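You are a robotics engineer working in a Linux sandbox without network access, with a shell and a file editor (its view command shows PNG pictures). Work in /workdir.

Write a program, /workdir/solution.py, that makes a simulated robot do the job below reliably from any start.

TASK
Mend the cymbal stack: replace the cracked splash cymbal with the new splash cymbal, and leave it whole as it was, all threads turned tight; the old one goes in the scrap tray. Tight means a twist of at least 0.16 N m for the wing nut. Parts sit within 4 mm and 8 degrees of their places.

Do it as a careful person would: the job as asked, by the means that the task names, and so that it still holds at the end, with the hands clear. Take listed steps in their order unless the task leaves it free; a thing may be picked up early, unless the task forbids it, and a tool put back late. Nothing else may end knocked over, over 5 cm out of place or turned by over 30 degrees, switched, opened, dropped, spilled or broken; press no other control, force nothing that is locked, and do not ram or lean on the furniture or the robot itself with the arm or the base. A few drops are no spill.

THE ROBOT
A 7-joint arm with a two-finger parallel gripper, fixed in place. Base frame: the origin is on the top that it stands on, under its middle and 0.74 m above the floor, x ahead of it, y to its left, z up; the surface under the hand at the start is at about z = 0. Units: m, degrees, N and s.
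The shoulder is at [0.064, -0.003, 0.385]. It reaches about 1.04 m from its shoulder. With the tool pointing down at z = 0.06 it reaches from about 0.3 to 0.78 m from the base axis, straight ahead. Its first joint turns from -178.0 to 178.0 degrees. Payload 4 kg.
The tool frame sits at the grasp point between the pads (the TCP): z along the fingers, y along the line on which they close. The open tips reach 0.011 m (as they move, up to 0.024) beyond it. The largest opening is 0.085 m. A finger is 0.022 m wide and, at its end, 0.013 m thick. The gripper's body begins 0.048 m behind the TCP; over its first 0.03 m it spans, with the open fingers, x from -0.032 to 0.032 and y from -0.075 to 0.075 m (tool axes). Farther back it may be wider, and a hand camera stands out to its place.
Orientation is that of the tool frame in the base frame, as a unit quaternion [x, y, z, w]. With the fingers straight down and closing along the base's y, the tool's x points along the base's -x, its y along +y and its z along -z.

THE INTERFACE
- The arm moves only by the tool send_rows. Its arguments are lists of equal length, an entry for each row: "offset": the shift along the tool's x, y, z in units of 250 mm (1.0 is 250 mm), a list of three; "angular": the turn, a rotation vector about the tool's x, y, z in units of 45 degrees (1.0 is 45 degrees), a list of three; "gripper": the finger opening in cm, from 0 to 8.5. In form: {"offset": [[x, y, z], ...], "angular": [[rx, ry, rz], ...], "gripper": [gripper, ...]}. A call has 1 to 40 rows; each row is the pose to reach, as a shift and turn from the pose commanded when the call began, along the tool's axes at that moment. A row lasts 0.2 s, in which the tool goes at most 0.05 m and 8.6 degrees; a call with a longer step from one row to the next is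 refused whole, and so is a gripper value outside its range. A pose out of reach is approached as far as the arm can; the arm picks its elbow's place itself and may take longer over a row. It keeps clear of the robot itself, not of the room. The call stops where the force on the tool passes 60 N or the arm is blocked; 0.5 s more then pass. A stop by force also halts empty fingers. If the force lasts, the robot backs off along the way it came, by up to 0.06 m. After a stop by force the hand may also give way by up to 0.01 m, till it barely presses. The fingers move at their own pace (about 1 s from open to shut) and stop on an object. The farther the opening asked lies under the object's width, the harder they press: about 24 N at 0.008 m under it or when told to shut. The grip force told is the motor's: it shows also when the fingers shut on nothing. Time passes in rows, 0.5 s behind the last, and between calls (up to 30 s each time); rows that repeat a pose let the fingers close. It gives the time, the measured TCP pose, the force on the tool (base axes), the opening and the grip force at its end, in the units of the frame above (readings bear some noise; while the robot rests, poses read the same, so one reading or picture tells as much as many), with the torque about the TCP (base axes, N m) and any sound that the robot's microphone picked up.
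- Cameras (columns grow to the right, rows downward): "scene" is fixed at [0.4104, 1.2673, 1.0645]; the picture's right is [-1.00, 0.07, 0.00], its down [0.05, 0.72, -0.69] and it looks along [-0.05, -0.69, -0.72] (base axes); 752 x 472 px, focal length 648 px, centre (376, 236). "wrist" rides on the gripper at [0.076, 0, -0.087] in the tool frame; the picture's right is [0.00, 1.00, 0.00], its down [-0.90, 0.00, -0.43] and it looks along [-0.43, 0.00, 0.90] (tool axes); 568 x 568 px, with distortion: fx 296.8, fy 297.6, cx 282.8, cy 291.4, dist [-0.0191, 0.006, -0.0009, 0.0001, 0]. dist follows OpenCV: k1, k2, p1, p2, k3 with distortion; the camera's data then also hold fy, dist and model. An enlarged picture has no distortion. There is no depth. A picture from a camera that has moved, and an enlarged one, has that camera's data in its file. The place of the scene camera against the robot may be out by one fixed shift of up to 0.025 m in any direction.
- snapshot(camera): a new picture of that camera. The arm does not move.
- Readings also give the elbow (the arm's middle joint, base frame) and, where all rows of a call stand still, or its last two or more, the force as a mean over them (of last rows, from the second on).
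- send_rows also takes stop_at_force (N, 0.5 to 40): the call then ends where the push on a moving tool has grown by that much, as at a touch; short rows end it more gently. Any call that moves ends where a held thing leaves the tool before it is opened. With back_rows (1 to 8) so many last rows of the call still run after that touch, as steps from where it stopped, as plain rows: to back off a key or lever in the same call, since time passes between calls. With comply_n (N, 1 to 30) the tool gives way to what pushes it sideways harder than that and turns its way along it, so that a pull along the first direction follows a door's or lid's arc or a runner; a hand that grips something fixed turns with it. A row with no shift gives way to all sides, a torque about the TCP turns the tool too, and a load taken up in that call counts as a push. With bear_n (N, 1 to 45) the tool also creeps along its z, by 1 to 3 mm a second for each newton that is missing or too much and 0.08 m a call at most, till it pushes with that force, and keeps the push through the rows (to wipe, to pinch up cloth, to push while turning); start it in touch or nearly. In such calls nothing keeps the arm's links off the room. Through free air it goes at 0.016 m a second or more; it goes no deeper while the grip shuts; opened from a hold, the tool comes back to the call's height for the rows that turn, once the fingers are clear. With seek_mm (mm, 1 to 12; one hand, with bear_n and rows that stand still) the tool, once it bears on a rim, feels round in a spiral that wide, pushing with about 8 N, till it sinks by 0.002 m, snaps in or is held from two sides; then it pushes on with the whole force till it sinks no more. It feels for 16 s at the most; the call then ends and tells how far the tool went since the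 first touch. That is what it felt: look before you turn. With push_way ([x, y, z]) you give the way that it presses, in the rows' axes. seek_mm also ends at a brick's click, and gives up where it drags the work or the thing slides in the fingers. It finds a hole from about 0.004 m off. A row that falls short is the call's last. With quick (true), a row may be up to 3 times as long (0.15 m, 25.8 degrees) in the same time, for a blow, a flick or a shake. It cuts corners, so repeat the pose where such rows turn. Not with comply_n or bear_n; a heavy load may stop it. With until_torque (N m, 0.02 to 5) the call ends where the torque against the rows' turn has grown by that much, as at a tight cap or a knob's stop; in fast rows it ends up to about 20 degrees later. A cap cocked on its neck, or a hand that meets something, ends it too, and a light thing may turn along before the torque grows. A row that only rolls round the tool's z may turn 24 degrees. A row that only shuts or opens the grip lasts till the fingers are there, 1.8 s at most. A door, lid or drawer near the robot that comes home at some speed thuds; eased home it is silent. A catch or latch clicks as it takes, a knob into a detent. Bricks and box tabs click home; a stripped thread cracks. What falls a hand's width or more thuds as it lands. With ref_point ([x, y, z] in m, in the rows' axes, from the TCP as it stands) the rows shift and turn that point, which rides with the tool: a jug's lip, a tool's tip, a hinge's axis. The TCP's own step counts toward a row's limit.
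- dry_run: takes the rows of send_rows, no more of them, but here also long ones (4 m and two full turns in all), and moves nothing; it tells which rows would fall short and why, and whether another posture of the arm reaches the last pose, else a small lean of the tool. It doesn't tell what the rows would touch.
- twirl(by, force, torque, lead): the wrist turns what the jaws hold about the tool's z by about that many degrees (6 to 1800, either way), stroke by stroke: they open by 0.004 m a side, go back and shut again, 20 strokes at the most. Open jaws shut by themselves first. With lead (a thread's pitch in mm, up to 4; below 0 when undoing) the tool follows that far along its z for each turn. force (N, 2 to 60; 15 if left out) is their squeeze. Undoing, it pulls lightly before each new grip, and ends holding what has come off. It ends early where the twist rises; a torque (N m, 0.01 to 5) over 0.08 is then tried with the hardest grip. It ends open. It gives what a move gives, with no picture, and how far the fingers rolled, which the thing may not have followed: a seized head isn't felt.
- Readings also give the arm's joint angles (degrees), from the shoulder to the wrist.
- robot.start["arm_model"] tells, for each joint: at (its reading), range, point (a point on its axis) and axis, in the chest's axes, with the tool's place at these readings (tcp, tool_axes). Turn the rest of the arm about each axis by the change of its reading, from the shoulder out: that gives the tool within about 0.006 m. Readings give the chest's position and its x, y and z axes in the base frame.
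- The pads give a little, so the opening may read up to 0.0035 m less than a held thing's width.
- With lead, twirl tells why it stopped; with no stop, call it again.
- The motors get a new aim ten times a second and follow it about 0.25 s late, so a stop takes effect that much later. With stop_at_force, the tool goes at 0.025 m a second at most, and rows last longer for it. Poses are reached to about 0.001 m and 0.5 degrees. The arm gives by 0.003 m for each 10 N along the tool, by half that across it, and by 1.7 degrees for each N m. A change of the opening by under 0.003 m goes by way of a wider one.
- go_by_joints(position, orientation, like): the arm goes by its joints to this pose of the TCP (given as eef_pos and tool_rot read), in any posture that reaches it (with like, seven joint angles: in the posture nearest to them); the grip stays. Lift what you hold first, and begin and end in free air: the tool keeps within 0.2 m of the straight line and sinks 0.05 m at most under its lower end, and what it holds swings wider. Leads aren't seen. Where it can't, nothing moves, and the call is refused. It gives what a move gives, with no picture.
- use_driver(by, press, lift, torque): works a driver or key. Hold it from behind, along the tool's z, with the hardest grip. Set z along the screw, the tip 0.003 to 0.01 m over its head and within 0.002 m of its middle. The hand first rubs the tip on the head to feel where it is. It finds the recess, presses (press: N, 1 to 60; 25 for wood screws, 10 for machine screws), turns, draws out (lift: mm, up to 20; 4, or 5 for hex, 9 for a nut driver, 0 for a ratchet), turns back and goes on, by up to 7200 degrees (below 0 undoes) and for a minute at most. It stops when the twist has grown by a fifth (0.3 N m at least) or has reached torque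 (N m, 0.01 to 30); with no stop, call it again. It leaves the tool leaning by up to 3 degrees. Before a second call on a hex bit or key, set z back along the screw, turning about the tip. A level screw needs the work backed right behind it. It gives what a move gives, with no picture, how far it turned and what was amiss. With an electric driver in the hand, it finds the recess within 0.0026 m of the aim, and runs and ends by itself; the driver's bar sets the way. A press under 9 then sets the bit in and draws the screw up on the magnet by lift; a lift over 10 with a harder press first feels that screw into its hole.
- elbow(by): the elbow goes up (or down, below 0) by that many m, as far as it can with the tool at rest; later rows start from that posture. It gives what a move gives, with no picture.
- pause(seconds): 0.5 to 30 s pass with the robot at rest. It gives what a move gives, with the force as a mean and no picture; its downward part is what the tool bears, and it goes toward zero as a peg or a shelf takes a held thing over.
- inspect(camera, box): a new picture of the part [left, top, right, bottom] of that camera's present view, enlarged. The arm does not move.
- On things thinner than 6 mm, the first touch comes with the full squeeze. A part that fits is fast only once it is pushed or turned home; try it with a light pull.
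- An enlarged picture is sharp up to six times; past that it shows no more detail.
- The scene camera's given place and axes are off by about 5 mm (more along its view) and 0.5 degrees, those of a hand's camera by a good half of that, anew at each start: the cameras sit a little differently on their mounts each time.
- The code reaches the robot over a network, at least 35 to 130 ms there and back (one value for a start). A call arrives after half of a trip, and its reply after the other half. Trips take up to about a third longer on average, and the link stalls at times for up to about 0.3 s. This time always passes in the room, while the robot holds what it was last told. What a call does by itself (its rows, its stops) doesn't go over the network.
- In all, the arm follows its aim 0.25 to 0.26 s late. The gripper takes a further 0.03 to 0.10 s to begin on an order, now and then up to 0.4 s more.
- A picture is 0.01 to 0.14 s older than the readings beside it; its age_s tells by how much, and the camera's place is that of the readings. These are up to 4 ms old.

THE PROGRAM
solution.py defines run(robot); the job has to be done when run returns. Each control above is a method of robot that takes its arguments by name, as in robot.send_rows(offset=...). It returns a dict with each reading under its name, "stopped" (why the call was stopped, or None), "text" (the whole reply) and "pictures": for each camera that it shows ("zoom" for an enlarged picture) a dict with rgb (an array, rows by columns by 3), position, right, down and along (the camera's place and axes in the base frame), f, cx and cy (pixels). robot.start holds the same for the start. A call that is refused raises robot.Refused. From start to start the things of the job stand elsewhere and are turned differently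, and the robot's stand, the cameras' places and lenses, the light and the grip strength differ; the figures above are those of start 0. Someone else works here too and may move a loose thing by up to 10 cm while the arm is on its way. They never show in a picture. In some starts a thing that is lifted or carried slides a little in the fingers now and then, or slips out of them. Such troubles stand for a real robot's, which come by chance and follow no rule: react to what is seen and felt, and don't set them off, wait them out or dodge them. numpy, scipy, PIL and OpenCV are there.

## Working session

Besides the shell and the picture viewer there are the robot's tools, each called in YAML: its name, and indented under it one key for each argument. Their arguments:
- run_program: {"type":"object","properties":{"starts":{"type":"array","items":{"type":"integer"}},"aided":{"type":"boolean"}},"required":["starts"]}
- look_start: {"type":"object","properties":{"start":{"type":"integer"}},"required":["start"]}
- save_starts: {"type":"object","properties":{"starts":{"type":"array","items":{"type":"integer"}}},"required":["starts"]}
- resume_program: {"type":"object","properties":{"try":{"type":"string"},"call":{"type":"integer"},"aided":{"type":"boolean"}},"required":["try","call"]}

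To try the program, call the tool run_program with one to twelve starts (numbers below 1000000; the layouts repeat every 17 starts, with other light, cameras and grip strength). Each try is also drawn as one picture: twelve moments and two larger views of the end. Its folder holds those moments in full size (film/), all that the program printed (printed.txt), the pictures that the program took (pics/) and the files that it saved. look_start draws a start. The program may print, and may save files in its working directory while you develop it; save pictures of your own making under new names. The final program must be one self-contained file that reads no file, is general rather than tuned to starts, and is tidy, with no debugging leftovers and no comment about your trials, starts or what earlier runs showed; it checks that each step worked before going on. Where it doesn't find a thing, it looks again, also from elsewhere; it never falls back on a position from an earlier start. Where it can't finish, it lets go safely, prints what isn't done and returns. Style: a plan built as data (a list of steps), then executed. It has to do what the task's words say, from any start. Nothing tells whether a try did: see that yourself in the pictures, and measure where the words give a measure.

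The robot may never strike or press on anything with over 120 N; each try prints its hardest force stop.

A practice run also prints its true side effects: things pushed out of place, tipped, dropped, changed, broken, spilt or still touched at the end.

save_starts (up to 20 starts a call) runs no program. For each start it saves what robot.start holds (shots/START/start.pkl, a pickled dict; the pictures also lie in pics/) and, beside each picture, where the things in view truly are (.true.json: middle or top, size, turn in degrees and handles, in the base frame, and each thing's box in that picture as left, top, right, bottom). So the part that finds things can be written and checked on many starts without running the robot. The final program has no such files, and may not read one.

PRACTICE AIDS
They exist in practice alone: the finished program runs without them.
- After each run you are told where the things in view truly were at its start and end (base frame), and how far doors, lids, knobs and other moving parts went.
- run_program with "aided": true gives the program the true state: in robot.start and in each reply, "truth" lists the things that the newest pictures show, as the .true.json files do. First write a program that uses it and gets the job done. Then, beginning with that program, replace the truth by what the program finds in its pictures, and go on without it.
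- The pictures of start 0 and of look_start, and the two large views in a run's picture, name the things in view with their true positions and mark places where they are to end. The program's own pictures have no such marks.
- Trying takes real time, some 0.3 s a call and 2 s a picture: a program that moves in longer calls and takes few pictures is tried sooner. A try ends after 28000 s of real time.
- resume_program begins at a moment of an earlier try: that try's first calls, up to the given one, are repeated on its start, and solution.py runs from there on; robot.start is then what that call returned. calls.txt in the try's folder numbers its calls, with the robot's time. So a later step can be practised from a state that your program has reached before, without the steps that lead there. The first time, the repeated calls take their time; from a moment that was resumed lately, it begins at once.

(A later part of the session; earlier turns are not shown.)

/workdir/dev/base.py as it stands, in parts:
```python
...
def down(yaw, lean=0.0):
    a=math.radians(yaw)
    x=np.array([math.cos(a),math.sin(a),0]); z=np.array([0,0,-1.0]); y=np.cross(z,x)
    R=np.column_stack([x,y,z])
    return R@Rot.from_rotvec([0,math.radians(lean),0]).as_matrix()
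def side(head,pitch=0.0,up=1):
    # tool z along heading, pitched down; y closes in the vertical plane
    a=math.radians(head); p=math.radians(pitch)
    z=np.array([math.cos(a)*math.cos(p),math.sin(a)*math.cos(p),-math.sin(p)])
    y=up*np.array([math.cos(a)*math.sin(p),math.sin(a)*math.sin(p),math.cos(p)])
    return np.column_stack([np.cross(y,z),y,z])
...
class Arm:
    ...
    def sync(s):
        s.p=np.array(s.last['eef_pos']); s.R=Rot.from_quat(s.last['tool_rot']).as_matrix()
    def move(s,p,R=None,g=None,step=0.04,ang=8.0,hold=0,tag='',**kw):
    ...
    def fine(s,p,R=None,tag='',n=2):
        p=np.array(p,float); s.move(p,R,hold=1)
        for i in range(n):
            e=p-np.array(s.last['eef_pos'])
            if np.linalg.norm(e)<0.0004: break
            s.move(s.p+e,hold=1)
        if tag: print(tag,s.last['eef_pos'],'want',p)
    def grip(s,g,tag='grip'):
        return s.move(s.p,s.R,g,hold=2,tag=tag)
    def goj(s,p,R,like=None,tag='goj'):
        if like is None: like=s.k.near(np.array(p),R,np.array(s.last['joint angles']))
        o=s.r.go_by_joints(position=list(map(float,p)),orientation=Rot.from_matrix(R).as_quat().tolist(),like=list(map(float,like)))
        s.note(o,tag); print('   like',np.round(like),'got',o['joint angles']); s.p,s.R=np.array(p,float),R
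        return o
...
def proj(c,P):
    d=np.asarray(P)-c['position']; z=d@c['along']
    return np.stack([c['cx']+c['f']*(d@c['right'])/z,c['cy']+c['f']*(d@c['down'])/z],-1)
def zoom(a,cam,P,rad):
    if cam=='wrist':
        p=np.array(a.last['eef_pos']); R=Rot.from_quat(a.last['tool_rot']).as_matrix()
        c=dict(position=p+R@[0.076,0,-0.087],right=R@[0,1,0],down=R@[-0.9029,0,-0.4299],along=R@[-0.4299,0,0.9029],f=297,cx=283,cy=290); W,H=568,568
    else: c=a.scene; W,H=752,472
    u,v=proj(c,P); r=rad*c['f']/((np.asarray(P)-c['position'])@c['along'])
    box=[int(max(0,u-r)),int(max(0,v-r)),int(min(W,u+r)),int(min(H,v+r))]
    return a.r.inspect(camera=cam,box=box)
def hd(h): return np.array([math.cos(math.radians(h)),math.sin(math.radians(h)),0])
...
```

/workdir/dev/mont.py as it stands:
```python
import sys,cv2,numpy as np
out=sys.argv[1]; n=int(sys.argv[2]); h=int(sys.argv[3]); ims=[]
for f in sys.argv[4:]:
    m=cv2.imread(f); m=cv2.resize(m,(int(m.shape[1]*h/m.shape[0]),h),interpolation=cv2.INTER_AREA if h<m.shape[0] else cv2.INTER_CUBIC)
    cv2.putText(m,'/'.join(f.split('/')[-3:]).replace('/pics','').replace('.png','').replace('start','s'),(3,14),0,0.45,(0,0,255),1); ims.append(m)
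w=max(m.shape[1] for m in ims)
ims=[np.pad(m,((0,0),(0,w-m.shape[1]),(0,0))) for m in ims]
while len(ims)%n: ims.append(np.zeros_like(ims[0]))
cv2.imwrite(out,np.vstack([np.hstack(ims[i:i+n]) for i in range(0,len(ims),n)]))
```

View /workdir/v/m.png

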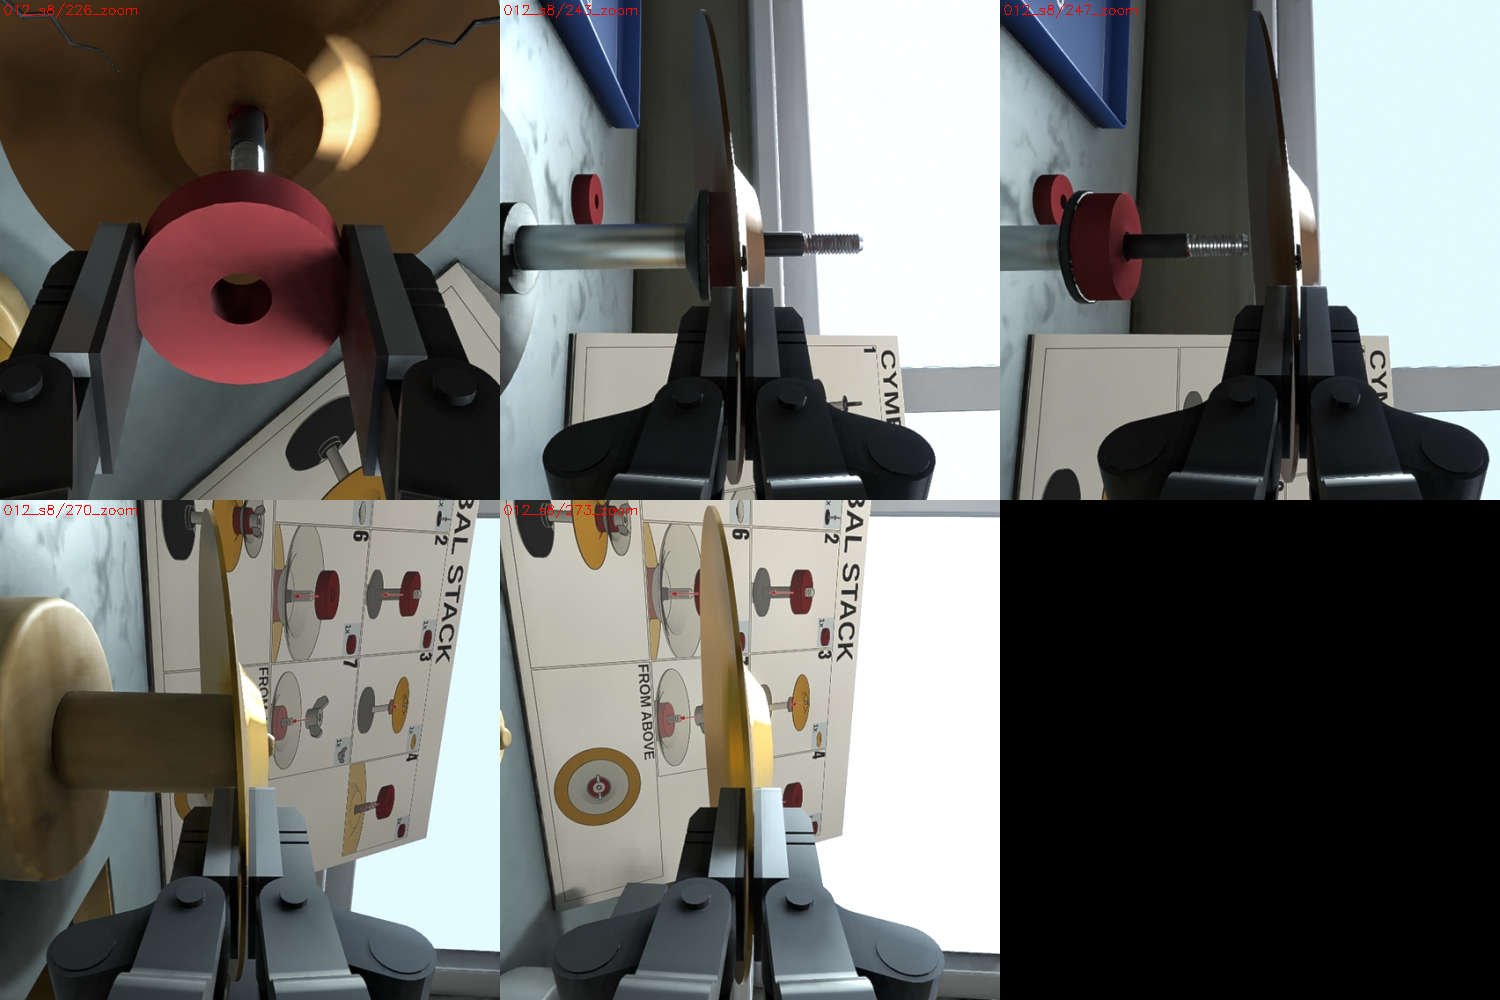

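```bash
cd /workdir && tail -1 runs/012_start8/calls.txt; cat dev/base.py > solution.py; cat >> solution.py <<'EOF'

def run(robot):
    a=Arm(robot); a.g=0
    C=np.array([0.53,0.02,0])
    def pose(): return np.array(a.last['eef_pos']),Rot.from_quat(a.last['tool_rot']).as_matrix()
    def get(name,near):
        L=[t for c in ('wrist',) for t in robot.snapshot(camera=c)['truth'] if name in t['name']]
        t=min(L,key=lambda t:np.linalg.norm(np.array(t['centre'])-near)); print('  >',name,t['centre'],t['yaw'],t['tilt']); return np.array(t['centre'])
    p,R=pose(); hole=R.T@(np.array([0.309,0.045,0.176])+0.008*(0.975*Z+0.22*hd(-85))-p); print(hole)
    R=side(-52,-3,1)
    a.move(C+0.2*Z-R@hole,R); a.fine(C+0.156*Z-R@hole+0.0015*R[:,0],tag='over'); zoom(a,'wrist',C+0.15*Z,0.09)
    a.move(a.p-0.06*Z,step=0.004,stop_at_force=3,tag='down'); get('new',C)
    a.sync(); a.grip(1.2); get('new',C); a.move(a.p-0.007*Z,step=0.003,g=2.2); get('new',C); a.move(a.p-0.05*R[:,2],step=0.01,stop_at_force=3); get('new',C)
    a.move(a.p+0.14*Z); a.move(C+0.25*Z,side(-50,90,1),g=5)
    F=np.array([0.599,-0.139,0]); a.move(F+0.25*Z); a.move(F+0.05*Z); a.fine(F+0.025*Z); a.grip(3); a.move(F+0.2*Z); a.move(C+0.2*Z)
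    a.fine(C+0.18*Z+0.002*a.R[:,0]); get('felt',C+0.16*Z); zoom(a,'wrist',C+0.16*Z,0.04)
    a.move(a.p-0.055*Z,step=0.004,stop_at_force=3,tag='down'); a.sync(); a.grip(5); get('felt',C+0.12*Z); a.move(C+0.23*Z)
    P=np.array([0.672,0.101,0]); H=-50; d=hd(H); R=side(H,40,1); z=R[:,2]; y=R[:,1]
    def rimat(t):
        t=math.radians(t); return P-d*(-0.0205+0.0745*math.cos(t)-0.0193*math.sin(t))+Z*(0.0745*math.sin(t)+0.0193*math.cos(t))
    G=rimat(0)-0.0105*z+0.0055*y
    a.move(G-0.03*d+0.2*Z,R,g=1.4); a.move(G-0.03*d+0.02*Z); a.fine(G-0.02*d,tag='pre'); off=a.p-(G-0.02*d); a.move(G+off,step=0.004,stop_at_force=3,tag='in'); get('chime',P)
    for t in (8,16,24):
        a.move(rimat(t)-0.0105*z+0.0062*y+off,step=0.004,tag='rock'); get('chime',P)
    a.move(rimat(24)-0.0105*z+0.001*y+off,g=0,step=0.002,hold=2,tag='shut'); get('chime',P); zoom(a,'wrist',P+0.02*Z,0.07)
    a.move(a.p+0.03*Z,step=0.01); R=side(H,16,1); a.move(a.p+0.1*Z,R,step=0.02);  c=get('chime',P); f=get('felt',c); zoom(a,'wrist',c,0.07)
    p,R=pose(); hole=R.T@((c+f)/2-0.009*Z-p); print(hole)
    a.move(C+0.19*Z-R@hole,step=0.02); a.fine(C+0.156*Z-R@hole+0.001*R[:,0],tag='over'); zoom(a,'wrist',C+0.16*Z,0.06)
    a.move(a.p-0.045*Z,step=0.004,stop_at_force=3,tag='down'); get('chime',C); get('felt',C+0.13*Z)
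    a.sync(); a.grip(1.6); a.move(a.p-0.04*R[:,2],step=0.01,stop_at_force=3); get('chime',C); get('felt',C+0.13*Z)
    a.move(a.p+0.1*Z); a.move(C+0.25*Z,side(-50,90,1),g=3.5)
EOF
```

```text
233 306.0 s inspect
```

resume_program:
  try: "012_start8"
  call: 233
  aided: true

```text
start 8: the program ran to its end; ended at 380 s after 67 calls; force stops 0; side effects: none; picture: runs/013_start8/film.png
truly, at the start (base frame, m): cymbal stand middle [0.53, 0.02, 0.075], turned 180.0 degrees; new splash cymbal middle [0.309, 0.043, 0.074], turned -178.0 degrees; cup chime middle [0.53, 0.02, 0.131], turned -180.0 degrees; cymbal felt middle [0.53, 0.02, 0.129], turned 180.0 degrees; wing nut middle [0.53, 0.02, 0.147], turned 180.0 degrees; cracked splash cymbal middle [0.53, 0.02, 0.101], turned -180.0 degrees; scrap tray top [0.785, -0.118, 0.004], turned -176.0 degrees; cymbal holder middle [0.309, 0.043, 0.046], turned -178.0 degrees; cymbal leaflet middle [0.298, -0.225, 0.133], turned 180.0 degrees
truly, at the end (base frame, m): cymbal stand middle [0.53, 0.02, 0.075], turned -180.0 degrees; cymbal felt middle [0.53, 0.02, 0.101], turned -179.0 degrees; new splash cymbal middle [0.529, 0.02, 0.101], turned -146.0 degrees; cymbal felt middle [0.619, -0.065, 0.006], turned 179.0 degrees; cup chime middle [0.529, 0.021, 0.119], turned 176.0 degrees; cymbal felt middle [0.53, 0.02, 0.117], turned 179.0 degrees; wing nut middle [0.439, 0.14, 0.012], turned -22.0 degrees; cracked splash cymbal middle [0.786, -0.118, 0.013], turned -174.0 degrees; scrap tray top [0.785, -0.118, 0.004], turned -176.0 degrees; cymbal holder middle [0.309, 0.043, 0.046], turned -178.0 degrees; cymbal leaflet middle [0.298, -0.225, 0.133], turned 180.0 degrees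; scrap tray middle [0.785, -0.118, 0.013], turned -176.0 degrees
[-0.0012  0.0039  0.0713]
over [0.4888, 0.078, 0.1483] want [0.4884 0.0776 0.1483]
down 313.7 [0.4884, 0.0774, 0.1427] F [-1.0, -0.7, -0.8] T [0.04, 0.02, -0.03] g 0.0023 21.8 stopped in row 4: the force on the tool changed by as much as was aske
  > new [0.532, 0.021, 0.143] -144.0 6
grip 315.2 [0.4884, 0.0774, 0.1422] F [-0.1, -0.2, -0.5] T [0.12, 0.07, 0.03] g 0.0133 3.3
  > new [0.527, 0.023, 0.115] -146.0 32
  > new [0.528, 0.022, 0.109] -146.0 25
  > new [0.529, 0.021, 0.101] -146.0 0
grip 332.5 [0.5989, -0.1399, 0.0245] F [0.3, -0.6, 0.9] T [0.01, 0.07, -0.02] g 0.03 0.1
  > felt [0.53, 0.02, 0.101] -179.0 0
down 343.8 [0.531, 0.022, 0.1325] F [-0.5, -0.3, 0.4] T [-0.04, -0.02, 0.0] g 0.03 0.0 stopped in row 14: the force on the tool changed by as much as was ask
grip 345.4 [0.531, 0.022, 0.1325] F [0.2, -0.4, 1.3] T [0.0, -0.03, 0.01] g 0.0499 0.1
  > felt [0.53, 0.02, 0.101] -179.0 0
pre [0.6215, 0.162, 0.0302] want [0.6215 0.1611 0.0303]
in 355.3 [0.635, 0.1459, 0.0286] F [0.1, 0.7, -0.1] T [0.01, 0.02, 0.02] g 0.0139 0.0
  > chime [0.674, 0.096, 0.01] 179.0 0
rock 356.6 [0.6367, 0.1432, 0.0405] F [0.2, 0.2, -0.1] T [0.02, -0.01, 0.02] g 0.0143 0.0
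  > chime [0.675, 0.096, 0.012] 179.0 4
rock 357.9 [0.6399, 0.1393, 0.0498] F [0.5, 0.5, 0.0] T [-0.01, -0.02, -0.02] g 0.0143 0.4
  > chime [0.676, 0.094, 0.014] 179.0 12
rock 359.2 [0.6437, 0.1345, 0.0592] F [0.0, 0.3, -0.4] T [-0.02, -0.01, 0.03] g 0.0143 0.3
  > chime [0.678, 0.092, 0.017] 180.0 21
shut 360.9 [0.6421, 0.137, 0.0553] F [0.3, -0.4, 1.0] T [-0.04, -0.06, 0.01] g 0.0022 21.6
  > chime [0.678, 0.092, 0.017] -180.0 22
  > chime [0.683, 0.084, 0.17] 178.0 1
  > felt [0.684, 0.082, 0.168] 178.0 1
[-0.0019 -0.0049  0.0724]
over [0.4886, 0.0752, 0.1804] want [0.4882 0.074  0.1805]
down 371.5 [0.4888, 0.075, 0.1731] F [-0.9, -1.0, -0.5] T [-0.02, 0.04, -0.03] g 0.0022 21.9 stopped in row 4: the force on the tool changed by as much as was aske
  > chime [0.531, 0.022, 0.159] 178.0 0
  > felt [0.532, 0.021, 0.157] 178.0 0
grip 373.1 [0.4888, 0.075, 0.1731] F [0.7, 0.0, -0.3] T [0.0, 0.01, -0.03] g 0.0159 0.0
  > chime [0.529, 0.021, 0.119] 176.0 0
  > felt [0.53, 0.02, 0.117] 179.0 0
```

```bash
cd /workdir; head -16 runs/013_start8/printed.txt; python3 dev/mont.py v/m.png 5 380 $(ls runs/013_start8/pics/*zoom.png | tail -5)
```

```text
[-0.0012  0.0039  0.0713]
over [0.4888, 0.078, 0.1483] want [0.4884 0.0776 0.1483]
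down 313.7 [0.4884, 0.0774, 0.1427] F [-1.0, -0.7, -0.8] T [0.04, 0.02, -0.03] g 0.0023 21.8 stopped in row 4: the force on the tool changed by as much as was aske
  > new [0.532, 0.021, 0.143] -144.0 6
grip 315.2 [0.4884, 0.0774, 0.1422] F [-0.1, -0.2, -0.5] T [0.12, 0.07, 0.03] g 0.0133 3.3
  > new [0.527, 0.023, 0.115] -146.0 32
  > new [0.528, 0.022, 0.109] -146.0 25
  > new [0.529, 0.021, 0.101] -146.0 0
grip 332.5 [0.5989, -0.1399, 0.0245] F [0.3, -0.6, 0.9] T [0.01, 0.07, -0.02] g 0.03 0.1
  > felt [0.53, 0.02, 0.101] -179.0 0
down 343.8 [0.531, 0.022, 0.1325] F [-0.5, -0.3, 0.4] T [-0.04, -0.02, 0.0] g 0.03 0.0 stopped in row 14: the force on the tool changed by as much as was ask
grip 345.4 [0.531, 0.022, 0.1325] F [0.2, -0.4, 1.3] T [0.0, -0.03, 0.01] g 0.0499 0.1
  > felt [0.53, 0.02, 0.101] -179.0 0
pre [0.6215, 0.162, 0.0302] want [0.6215 0.1611 0.0303]
in 355.3 [0.635, 0.1459, 0.0286] F [0.1, 0.7, -0.1] T [0.01, 0.02, 0.02] g 0.0139 0.0
  > chime [0.674, 0.096, 0.01] 179.0 0
```

View /workdir/v/m.png

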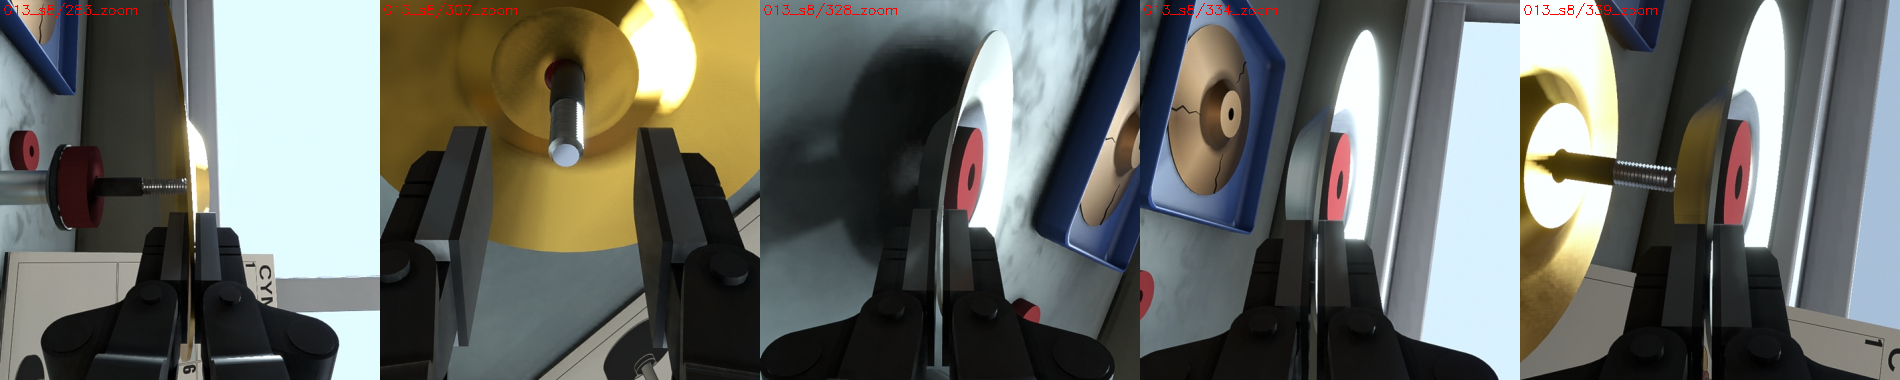

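```bash
cd /workdir && tail -1 runs/013_start8/calls.txt; cat dev/base.py > solution.py; cat >> solution.py <<'EOF'

def run(robot):
    a=Arm(robot)
    C=np.array([0.53,0.02,0])
    def get(name):
        L=[t for t in robot.snapshot(camera='wrist')['truth'] if name in t['name']]
        t=L[0]; print('  >',name,t['centre'],t['yaw'],t['tilt']); return np.array(t['centre'])
    if a.last['time']>5:
        P=np.array([0.439,0.14,0])
        a.move(P+0.25*Z,down(158),g=3.4); a.move(P+0.08*Z); zoom(a,'wrist',P+0.01*Z,0.04); a.fine(P+0.028*Z); a.grip(0); a.move(P+0.21*Z); a.move(C+0.2*Z); c=get('nut'); zoom(a,'wrist',c,0.04)
        off=np.array(a.last['eef_pos'])-c; print(off)
        a.fine(C+off+0.166*Z+0.001*hd(158),tag='over'); zoom(a,'wrist',C+0.16*Z,0.04)
        a.move(a.p-0.02*Z,step=0.003,stop_at_force=4,tag='down'); get('nut'); a.sync()
        a.move(a.p,down(68),ang=23,bear_n=4,tag='turn'); a.sync(); get('nut')
        a.move(a.p,down(-22),ang=23,bear_n=4,tag='turn'); a.sync(); get('nut')
        p=a.p.copy(); a.move(p+0.002*Z,hold=2,tag='pull'); get('nut'); a.move(p)
        for i in range(2):
            a.grip(6.2,''); a.move(a.p,down(68),ang=23); a.move(a.p,down(158),ang=23); a.grip(0,'')
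            a.move(a.p-0.0003*Z,down(68),ang=23); a.move(a.p-0.0003*Z,down(-22),ang=23,tag='turn'); get('nut')
        p=a.p.copy(); a.move(p+0.003*Z,hold=2,tag='pull'); get('nut')
    else:
        a.move(C+0.22*Z,down(90),g=3.4); a.move(C+0.22*Z,down(0)); a.fine(C+0.163*Z); a.grip(0)
        for k in range(1,7):
            a.move(a.p,down(8*k),hold=3,tag='undo'); get('nut'); print([l for l in a.last['text'].split('\n') if 'mean' in l])
        a.move(a.p,down(120),ang=23); get('nut')
        a.move(a.p,down(-45),ang=5,until_torque=0.1,tag='do'); get('nut'); a.sync()
        for k in range(8):
            a.move(a.p,a.R@Rot.from_rotvec([0,0,8],degrees=True).as_matrix(),hold=3,tag='do'); get('nut'); print(a.last['tool_rot'])
            if abs(a.last['torque'][2])>0.45: break
EOF
```

```text
300 379.7 s send_rows
```

resume_program:
  try: "013_start8"
  call: 300
  aided: true

```text
start 8: the program ran to its end; ended at 433 s after 40 calls; force stops 0; side effects: stack nut is still touched; picture: runs/014_start8/film.png
truly, at the start (base frame, m): cymbal stand middle [0.53, 0.02, 0.075], turned 180.0 degrees; new splash cymbal middle [0.309, 0.043, 0.074], turned -178.0 degrees; cup chime middle [0.53, 0.02, 0.131], turned -180.0 degrees; cymbal felt middle [0.53, 0.02, 0.129], turned 180.0 degrees; wing nut middle [0.53, 0.02, 0.147], turned 180.0 degrees; cracked splash cymbal middle [0.53, 0.02, 0.101], turned -180.0 degrees; scrap tray top [0.785, -0.118, 0.004], turned -176.0 degrees; cymbal holder middle [0.309, 0.043, 0.046], turned -178.0 degrees; cymbal leaflet middle [0.298, -0.225, 0.133], turned 180.0 degrees
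truly, at the end (base frame, m): cymbal stand middle [0.53, 0.02, 0.075], turned -180.0 degrees; cymbal felt middle [0.53, 0.02, 0.101], turned -179.0 degrees; new splash cymbal middle [0.529, 0.021, 0.101], turned -147.0 degrees; cymbal felt middle [0.619, -0.065, 0.006], turned 179.0 degrees; cup chime middle [0.677, 0.091, 0.01], turned 177.0 degrees; cymbal felt middle [0.678, 0.089, 0.008], turned 177.0 degrees; wing nut middle [0.53, 0.02, 0.153], turned -180.0 degrees; cracked splash cymbal middle [0.786, -0.118, 0.013], turned -174.0 degrees; cymbal holder middle [0.309, 0.043, 0.046], turned -178.0 degrees; scrap tray middle [0.785, -0.118, 0.013], turned -176.0 degrees; cymbal leaflet middle [0.298, -0.225, 0.133], turned 180.0 degrees
grip 391.1 [0.4396, 0.14, 0.0278] F [-0.7, -0.4, 0.3] T [0.0, -0.01, 0.01] g 0.0221 26.7
  > nut [0.529, 0.02, 0.184] -22.0 0
[0.0009 0.     0.0167]
over [0.5303, 0.0211, 0.1828] want [0.53   0.0204 0.1827]
down 400.8 [0.5303, 0.0194, 0.171] F [0.6, 0.0, 0.2] T [-0.05, -0.01, 0.01] g 0.0221 26.1 stopped in row 6: the force on the tool changed by as much as was aske
  > nut [0.53, 0.02, 0.155] -22.0 0
turn 403.8 [0.5295, 0.0195, 0.1707] F [-1.9, -4.1, 4.4] T [0.01, 0.03, 0.04] g 0.0221 26.6
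  > nut [0.53, 0.02, 0.154] -112.0 0
turn 406.8 [0.5296, 0.0202, 0.1702] F [-1.9, -1.7, 4.0] T [0.03, -0.02, 0.04] g 0.0221 26.6
  > nut [0.53, 0.02, 0.154] 159.0 0
pull 408.1 [0.5296, 0.0202, 0.1702] F [-1.5, -2.0, -1.4] T [0.05, -0.04, 0.01] g 0.0221 26.7
  > nut [0.53, 0.02, 0.154] 159.0 0
turn 420.4 [0.53, 0.02, 0.1677] F [0.2, -2.9, -0.6] T [0.0, 0.0, 0.03] g 0.0218 26.7
  > nut [0.53, 0.02, 0.153] -19.0 0
turn 431.1 [0.5308, 0.0193, 0.1676] F [0.7, -4.4, -0.9] T [0.08, -0.07, -0.01] g 0.0205 26.8
  > nut [0.53, 0.02, 0.153] -180.0 0
pull 432.4 [0.5308, 0.0194, 0.1677] F [2.7, -3.1, -5.6] T [-0.02, -0.08, 0.01] g 0.0205 26.5
  > nut [0.53, 0.02, 0.153] -180.0 0
```

run_program:
  starts: [8]
  aided: true

```text
start 8: the program ran to its end; ended at 38 s after 38 calls; force stops 0; side effects: stack nut is still touched; picture: runs/015_start8/film.png
truly, at the start (base frame, m): cymbal stand middle [0.53, 0.02, 0.075], turned 180.0 degrees; new splash cymbal middle [0.309, 0.043, 0.074], turned -178.0 degrees; cup chime middle [0.53, 0.02, 0.131], turned -180.0 degrees; cymbal felt middle [0.53, 0.02, 0.129], turned 180.0 degrees; wing nut middle [0.53, 0.02, 0.147], turned 180.0 degrees; cracked splash cymbal middle [0.53, 0.02, 0.101], turned -180.0 degrees; scrap tray top [0.785, -0.118, 0.004], turned -176.0 degrees; cymbal holder middle [0.309, 0.043, 0.046], turned -178.0 degrees; cymbal leaflet middle [0.298, -0.225, 0.133], turned 180.0 degrees
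truly, at the end (base frame, m): cymbal stand middle [0.53, 0.02, 0.075], turned 180.0 degrees; new splash cymbal middle [0.309, 0.043, 0.074], turned -178.0 degrees; cup chime middle [0.53, 0.02, 0.131], turned 180.0 degrees; cymbal felt middle [0.53, 0.02, 0.129], turned 180.0 degrees; wing nut middle [0.53, 0.02, 0.147], turned -180.0 degrees; cracked splash cymbal middle [0.53, 0.02, 0.101], turned 180.0 degrees; cymbal holder middle [0.309, 0.043, 0.046], turned -178.0 degrees; scrap tray middle [0.785, -0.118, 0.013], turned -176.0 degrees; cymbal leaflet middle [0.298, -0.225, 0.133], turned 180.0 degrees
2, 0.1634] F [-0.7, 1.2, 0.4] T [0.02, -0.01, 0.0] g 0.0221 26.7
undo 12.5 [0.5307, 0.02, 0.163] F [0.2, 0.7, 1.9] T [0.02, 0.0, -0.02] g 0.0215 27.0
  > nut [0.53, 0.02, 0.147] -180.0 0
['mean force: [0.1, 1.29, 2.3]']
undo 14.0 [0.5295, 0.0199, 0.1631] F [-1.5, 0.2, 1.2] T [-0.04, 0.03, 0.09] g 0.0211 26.5
  > nut [0.53, 0.02, 0.147] 180.0 0
['mean force: [-0.92, 0.27, 0.61]']
undo 15.5 [0.5308, 0.0202, 0.1632] F [0.9, 1.1, 3.4] T [0.07, 0.0, -0.24] g 0.0204 26.7
  > nut [0.53, 0.02, 0.147] -180.0 0
['mean force: [0.18, 0.54, 2.48]']
undo 16.9 [0.5306, 0.0202, 0.1632] F [0.9, 0.5, 0.3] T [0.0, -0.05, -0.27] g 0.0204 26.6
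  > nut [0.53, 0.02, 0.147] -173.0 0
['mean force: [0.64, 0.95, 0.74]']
undo 18.5 [0.5305, 0.0202, 0.1632] F [-0.2, 0.6, -0.9] T [0.01, 0.01, -0.2] g 0.0204 26.8
  > nut [0.53, 0.02, 0.147] -165.0 0
['mean force: [-0.04, 0.18, 0.25]']
undo 20.0 [0.5304, 0.0203, 0.1633] F [2.3, 1.9, -0.3] T [0.02, 0.02, -0.05] g 0.0204 26.6
  > nut [0.53, 0.02, 0.147] -157.0 0
['mean force: [1.76, 1.16, 0.14]']
  > nut [0.53, 0.02, 0.148] -84.0 0
do 25.6 [0.5304, 0.0204, 0.1633] F [-0.1, 0.1, 0.5] T [0.01, -0.01, -0.13] g 0.0204 26.4 stopped in row 17: the torque grew by the amount asked; the commanded 
  > nut [0.53, 0.02, 0.147] -159.0 0
do 27.1 [0.5305, 0.0204, 0.1632] F [-0.4, 1.0, 0.0] T [0.09, -0.02, 0.11] g 0.0204 26.6
  > nut [0.53, 0.02, 0.147] -166.0 0
[0.95, 0.312, 0.001, -0.002]
do 28.6 [0.5305, 0.0204, 0.1632] F [0.8, 0.2, 0.3] T [0.02, 0.0, 0.2] g 0.0204 26.5
  > nut [0.53, 0.02, 0.147] -173.0 0
[0.969, 0.246, 0.002, -0.002]
do 30.8 [0.5306, 0.0203, 0.1632] F [0.1, 0.3, -0.4] T [-0.01, 0.0, 0.2] g 0.0204 26.7
  > nut [0.53, 0.02, 0.147] 180.0 0
[0.984, 0.178, 0.002, -0.002]
do 32.3 [0.5305, 0.0202, 0.1633] F [0.1, -0.5, -0.6] T [0.01, -0.01, 0.2] g 0.0211 27.1
  > nut [0.53, 0.02, 0.147] 180.0 0
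[0.994, 0.111, 0.002, -0.003]
do 33.8 [0.5306, 0.0202, 0.1635] F [2.4, -1.0, 0.1] T [0.0, -0.01, 0.13] g 0.0218 26.9
  > nut [0.53, 0.02, 0.147] 180.0 0
[0.999, 0.037, 0.001, -0.001]
do 35.3 [0.5298, 0.0197, 0.1635] F [-0.5, -1.2, -0.1] T [0.04, 0.05, 0.08] g 0.0218 27.2
  > nut [0.53, 0.02, 0.147] 180.0 0
[1.0, -0.031, -0.001, -0.003]
do 36.8 [0.5304, 0.0197, 0.1637] F [2.4, -1.3, -1.1] T [0.04, -0.02, -0.02] g 0.0216 27.0
  > nut [0.53, 0.02, 0.147] -180.0 0
[0.995, -0.101, -0.001, -0.003]
do 38.3 [0.5294, 0.0201, 0.1638] F [-1.3, -2.0, -0.4] T [-0.02, -0.03, -0.05] g 0.0208 26.3
  > nut [0.53, 0.02, 0.147] -180.0 0
[0.985, -0.173, -0.001, -0.002]
```

```bash
cd /workdir && cat dev/base.py > solution.py; cat >> solution.py <<'EOF'

def run(robot):
    a=Arm(robot); a.scene=robot.start['pictures']['scene']
    a.move([0.50,0.52,0.12+0.2],down(180),g=1.2); a.move([0.50,0.52,0.06],down(180))
    zoom(a,'scene',a.p+0.17*Z,0.24); print(a.last['eef_pos'])
    a.move(a.p,down(90)); zoom(a,'scene',a.p+0.17*Z,0.24); print(a.last['eef_pos'])
    a.move(a.p+0.2*Z)
    for k in range(2):
        p0=a.p.copy(); rs=np.random.RandomState(k)
        for i in range(10):
            d=rs.randn(3)*0.0007; m0=np.array(a.last['eef_pos']); a.move(a.p+d,hold=1); m=np.array(a.last['eef_pos']); print(np.round(d*1e3,1),np.round((m-m0)*1e3,1),np.round((m-a.p)*1e3,1))
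        if k==0:
            import time; t=time.time()
            try: a.goj([0.4,0.5,0.25],side(70,5,1))
            except Exception as e: print(e); a.move([0.4,0.5,0.25],side(70,5,1))
            print(time.time()-t)
EOF
```

```text
(no output)
```

run_program:
  starts: [13]

```text
start 13: the program ran to its end; ended at 35 s after 27 calls; force stops 0; side effects: none; picture: runs/016_start13/film.png
truly, at the start (base frame, m): cymbal stand middle [0.361, 0.389, 0.075], turned -135.0 degrees; new splash cymbal middle [0.223, 0.189, 0.074], turned -136.0 degrees; cymbal felt middle [0.361, 0.389, 0.115], turned -135.0 degrees; cup chime middle [0.361, 0.389, 0.131], turned -135.0 degrees; cymbal felt middle [0.361, 0.389, 0.129], turned -135.0 degrees; wing nut middle [0.361, 0.389, 0.147], turned -135.0 degrees; cracked splash cymbal middle [0.361, 0.389, 0.101], turned -135.0 degrees; scrap tray top [0.631, 0.503, 0.004], turned -144.0 degrees; cymbal leaflet middle [0.345, 0.008, 0.133], turned -132.0 degrees
truly, at the end (base frame, m): cymbal stand middle [0.361, 0.389, 0.075], turned -135.0 degrees; new splash cymbal middle [0.223, 0.189, 0.074], turned -136.0 degrees; cymbal felt middle [0.361, 0.389, 0.115], turned -135.0 degrees; cup chime middle [0.361, 0.389, 0.131], turned -135.0 degrees; cymbal felt middle [0.361, 0.389, 0.129], turned -135.0 degrees; wing nut middle [0.361, 0.389, 0.147], turned -135.0 degrees; cracked splash cymbal middle [0.361, 0.389, 0.101], turned -135.0 degrees; scrap tray top [0.631, 0.503, 0.004], turned -144.0 degrees
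.1  1.1  1. ] [-0.1  0.9  2.2] [ 0.9 -1.4  1.4]
goj 25.0 [0.2677, 0.4498, 0.4194] F [-0.1, -0.6, -0.4] T [0.01, 0.04, -0.01] g 0.0118 0.0 the upper arm leant on something, up to 103 N hardest press of base, trunk or arm so far: 102 N stops so far: 1 stopped: the arm was blocked (upper arm on something outside); the com
   like [ 174.  -94.  116.  130. -155.   58.  -17.] got [167.9, -66.7, 104.3, 99.7, -22.4, 51.9, -6.0]
8.103799819946289
 26.0 [0.2667, 0.4488, 0.4204] F [0.5, -0.4, -0.3] T [0.0, -0.04, 0.01] g 0.0118 0.1 hardest press of base, trunk or arm so far: 102 N stops so far: 1
[ 1.1 -0.4 -0.4] [-1. -1.  1.] [-134.4  -50.8  170.8]
 26.9 [0.2677, 0.4511, 0.4218] F [0.1, -0.4, 0.3] T [-0.03, -0.01, -0.02] g 0.0118 0.0 hardest press of base, trunk or arm so far: 102 N stops so far: 1
[-0.8  0.6 -1.6] [1.  2.3 1.4] [-132.7  -49.1  173.8]
 27.9 [0.2666, 0.4498, 0.4216] F [0.4, 0.0, 0.0] T [0.02, -0.01, 0.04] g 0.0118 0.0 hardest press of base, trunk or arm so far: 102 N stops so far: 1
[ 1.2 -0.5  0.2] [-1.1 -1.3 -0.2] [-135.   -49.8  173.4]
 28.9 [0.2667, 0.4509, 0.4228] F [0.4, 0.0, 0.2] T [-0.01, -0.01, -0.03] g 0.0118 0.0 hardest press of base, trunk or arm so far: 102 N stops so far: 1
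[-0.2  1.  -1.4] [0.1 1.1 1.2] [-134.7  -49.8  176. ]
 29.8 [0.2665, 0.4509, 0.4217] F [-0.2, -0.1, 0.5] T [-0.01, 0.01, -0.01] g 0.0118 0.1 hardest press of base, trunk or arm so far: 102 N stops so far: 1
[-0.2 -0.3  0.8] [-0.2  0.  -1.1] [-134.7  -49.5  174.1]
 30.8 [0.2665, 0.4509, 0.4218] F [-0.9, 0.1, -0.1] T [0.04, 0.01, 0.01] g 0.0118 0.2 hardest press of base, trunk or arm so far: 102 N stops so far: 1
[-0.8 -0.1 -0.6] [0.  0.  0.1] [-133.9  -49.4  174.8]
 31.8 [0.2666, 0.4521, 0.4229] F [0.0, 0.2, 0.2] T [0.03, -0.01, 0.02] g 0.0118 0.1 hardest press of base, trunk or arm so far: 102 N stops so far: 1
[ 0.   0.4 -0.8] [0.1 1.2 1.1] [-133.9  -48.6  176.7]
 32.7 [0.2655, 0.4516, 0.4227] F [0.2, 0.4, 0.7] T [-0.02, 0.01, 0.04] g 0.0118 0.0 hardest press of base, trunk or arm so far: 102 N stops so far: 1
[0.8 0.6 0.4] [-1.1 -0.5 -0.2] [-135.8  -49.7  176.1]
 33.7 [0.2657, 0.4517, 0.4227] F [-0.1, -0.1, 0.7] T [-0.01, 0.0, -0.02] g 0.0118 0.0 hardest press of base, trunk or arm so far: 102 N stops so far: 1
[ 0.6 -0.5 -0.1] [0.2 0.1 0. ] [-136.2  -49.1  176.2]
 34.7 [0.2657, 0.4517, 0.4227] F [-0.6, -0.7, -0.3] T [-0.01, 0.0, -0.02] g 0.0118 0.0 hardest press of base, trunk or arm so far: 102 N stops so far: 1
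[-0.7 -0.2  0.4] [0. 0. 0.] [-135.5  -49.   175.9]
```

```bash
cd /workdir; python3 - <<'EOF'
import sys,json,glob; sys.path.insert(0,'dev')
from base import *
outs=[]
for f in sorted(glob.glob('runs/016_start13/pics/*zoom.png')):
    c={k:np.array(v) for k,v in json.load(open(f[:-3]+'json')).items()}; im=cv2.imread(f)
    u,z=np.meshgrid(np.arange(-0.15,0.15,0.0005),np.arange(0.38,-0.04,-0.0005))
    P=np.array([0.5,0.52,0.06])+u[...,None]*np.array([-1,0,0])+z[...,None]*Z; m=proj(c,P).astype(np.float32)
    o=cv2.remap(im,m[...,0],m[...,1],cv2.INTER_CUBIC); o=(255*(o/255)**0.6).astype(np.uint8)
    for k in range(-15,16,5): cv2.line(o,((k+15)*20,0),((k+15)*20,o.shape[0]),(0,255,0),1)
    for k in range(0,38,5):
        y=(38-k)*20; cv2.line(o,(0,y),(600,y),(0,255,0),1); cv2.putText(o,str(k),(2,y-2),0,.45,(0,0,255))
    outs.append(o)
cv2.imwrite('v/m.png',np.hstack(outs))
EOF
```

```text
(no output)
```

View /workdir/v/m.png

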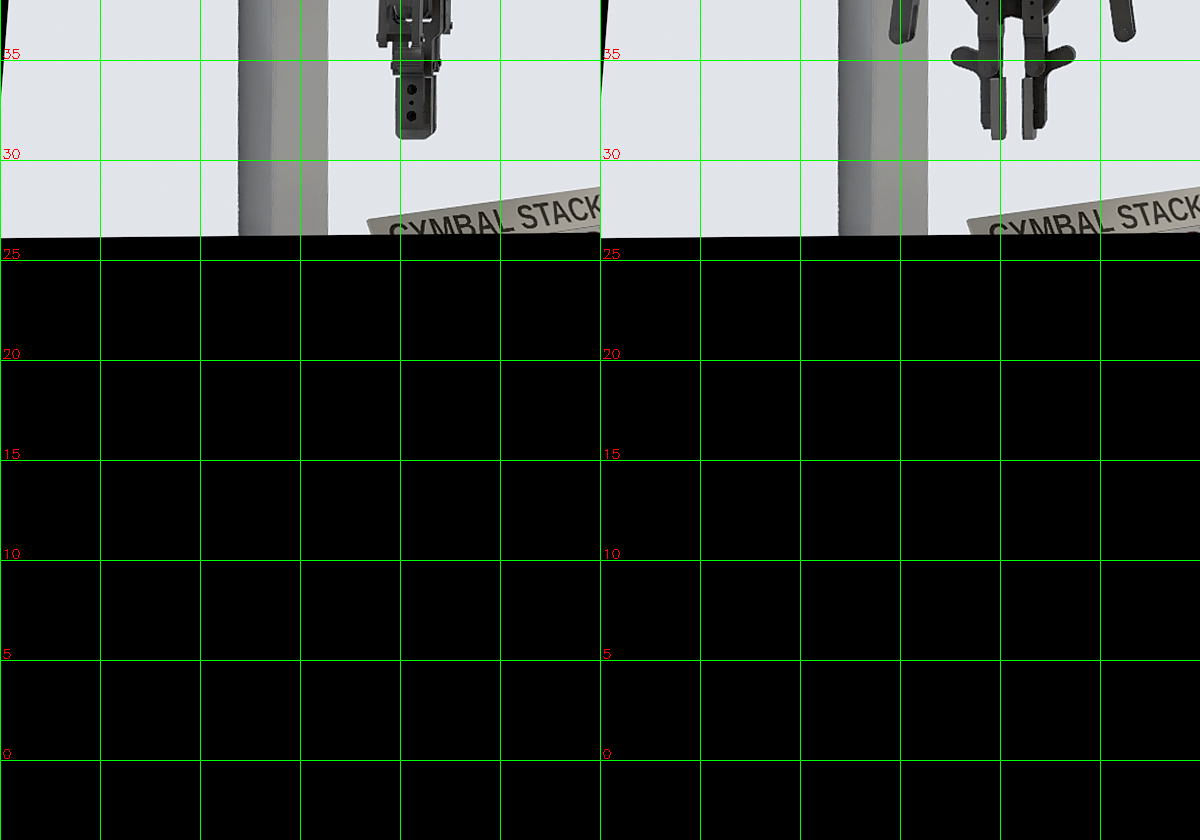

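```bash
cd /workdir && head -30 runs/016_start13/printed.txt | cut -c1-260; python3 dev/mont.py v/m.png 2 472 $(ls runs/016_start13/film/*.png | sed -n '4p;12p')
```

```text
 2.5 [0.4696, 0.2887, 0.3642] F [0.8, -0.2, 0.4] T [0.01, 0.02, -0.02] g 0.0118 0.0 out of reach, approached as far as the arm can: row 8 (row 8: joint 1 
 3.3 [0.4705, 0.2895, 0.3631] F [-0.1, 0.0, 0.2] T [-0.01, -0.02, -0.01] g 0.0118 0.0 out of reach, approached as far as the arm can: row 1 (row 1: joint 1 
[0.4705, 0.2895, 0.3631]
[0.4721, 0.289, 0.3621]
 7.1 [0.474, 0.2885, 0.3726] F [0.8, 0.3, 0.8] T [0.01, -0.04, 0.02] g 0.0118 0.0 out of reach, approached as far as the arm can: row 1 (row 1: joint 1 
[1.2 0.3 0.7] [0.9 0.1 0.8] [-0.3 -0.2  0.1]
[ 1.6  1.3 -0.7] [ 1.9  0.1 -1.2] [-0.  -1.4 -0.4]
[ 0.7 -0.1 -0.1] [2.4 1.1 0.9] [ 1.7 -0.2  0.6]
[0.3 0.1 1. ] [-2.2 -0.9  0. ] [-0.8 -1.2 -0.4]
[0.5 0.1 0.3] [ 0.8 -0.3  0.3] [-0.5 -1.6 -0.5]
[ 0.2  1.  -0.1] [-0.1  1.2 -0.2] [-0.8 -1.4 -0.5]
[ 0.2 -0.6 -1.8] [ 1.1 -0.1  0.2] [ 0.1 -0.9  1.5]
[ 0.5  0.6 -0.5] [ 0.7 -0.2 -0.5] [ 0.3 -1.7  1.5]
[ 1.6 -1.   0. ] [ 2.2 -0.5 -1.2] [ 0.9 -1.2  0.3]
[-0.1  1.1  1. ] [-0.1  0.9  2.2] [ 0.9 -1.4  1.4]
goj 25.0 [0.2677, 0.4498, 0.4194] F [-0.1, -0.6, -0.4] T [0.01, 0.04, -0.01] g 0.0118 0.0 the upper arm leant on something, up to 103 N hardest press of base, trunk or arm so far: 102 N stops so far: 1 stopped: the arm was blocked (upper arm on something outsi
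   like [ 174.  -94.  116.  130. -155.   58.  -17.] got [167.9, -66.7, 104.3, 99.7, -22.4, 51.9, -6.0]
8.103799819946289
 26.0 [0.2667, 0.4488, 0.4204] F [0.5, -0.4, -0.3] T [0.0, -0.04, 0.01] g 0.0118 0.1 hardest press of base, trunk or arm so far: 102 N stops so far: 1
[ 1.1 -0.4 -0.4] [-1. -1.  1.] [-134.4  -50.8  170.8]
 26.9 [0.2677, 0.4511, 0.4218] F [0.1, -0.4, 0.3] T [-0.03, -0.01, -0.02] g 0.0118 0.0 hardest press of base, trunk or arm so far: 102 N stops so far: 1
[-0.8  0.6 -1.6] [1.  2.3 1.4] [-132.7  -49.1  173.8]
 27.9 [0.2666, 0.4498, 0.4216] F [0.4, 0.0, 0.0] T [0.02, -0.01, 0.04] g 0.0118 0.0 hardest press of base, trunk or arm so far: 102 N stops so far: 1
[ 1.2 -0.5  0.2] [-1.1 -1.3 -0.2] [-135.   -49.8  173.4]
 28.9 [0.2667, 0.4509, 0.4228] F [0.4, 0.0, 0.2] T [-0.01, -0.01, -0.03] g 0.0118 0.0 hardest press of base, trunk or arm so far: 102 N stops so far: 1
[-0.2  1.  -1.4] [0.1 1.1 1.2] [-134.7  -49.8  176. ]
 29.8 [0.2665, 0.4509, 0.4217] F [-0.2, -0.1, 0.5] T [-0.01, 0.01, -0.01] g 0.0118 0.1 hardest press of base, trunk or arm so far: 102 N stops so far: 1
[-0.2 -0.3  0.8] [-0.2  0.  -1.1] [-134.7  -49.5  174.1]
 30.8 [0.2665, 0.4509, 0.4218] F [-0.9, 0.1, -0.1] T [0.04, 0.01, 0.01] g 0.0118 0.2 hardest press of base, trunk or arm so far: 102 N stops so far: 1
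[-0.8 -0.1 -0.6] [0.  0.  0.1] [-133.9  -49.4  174.8]
```

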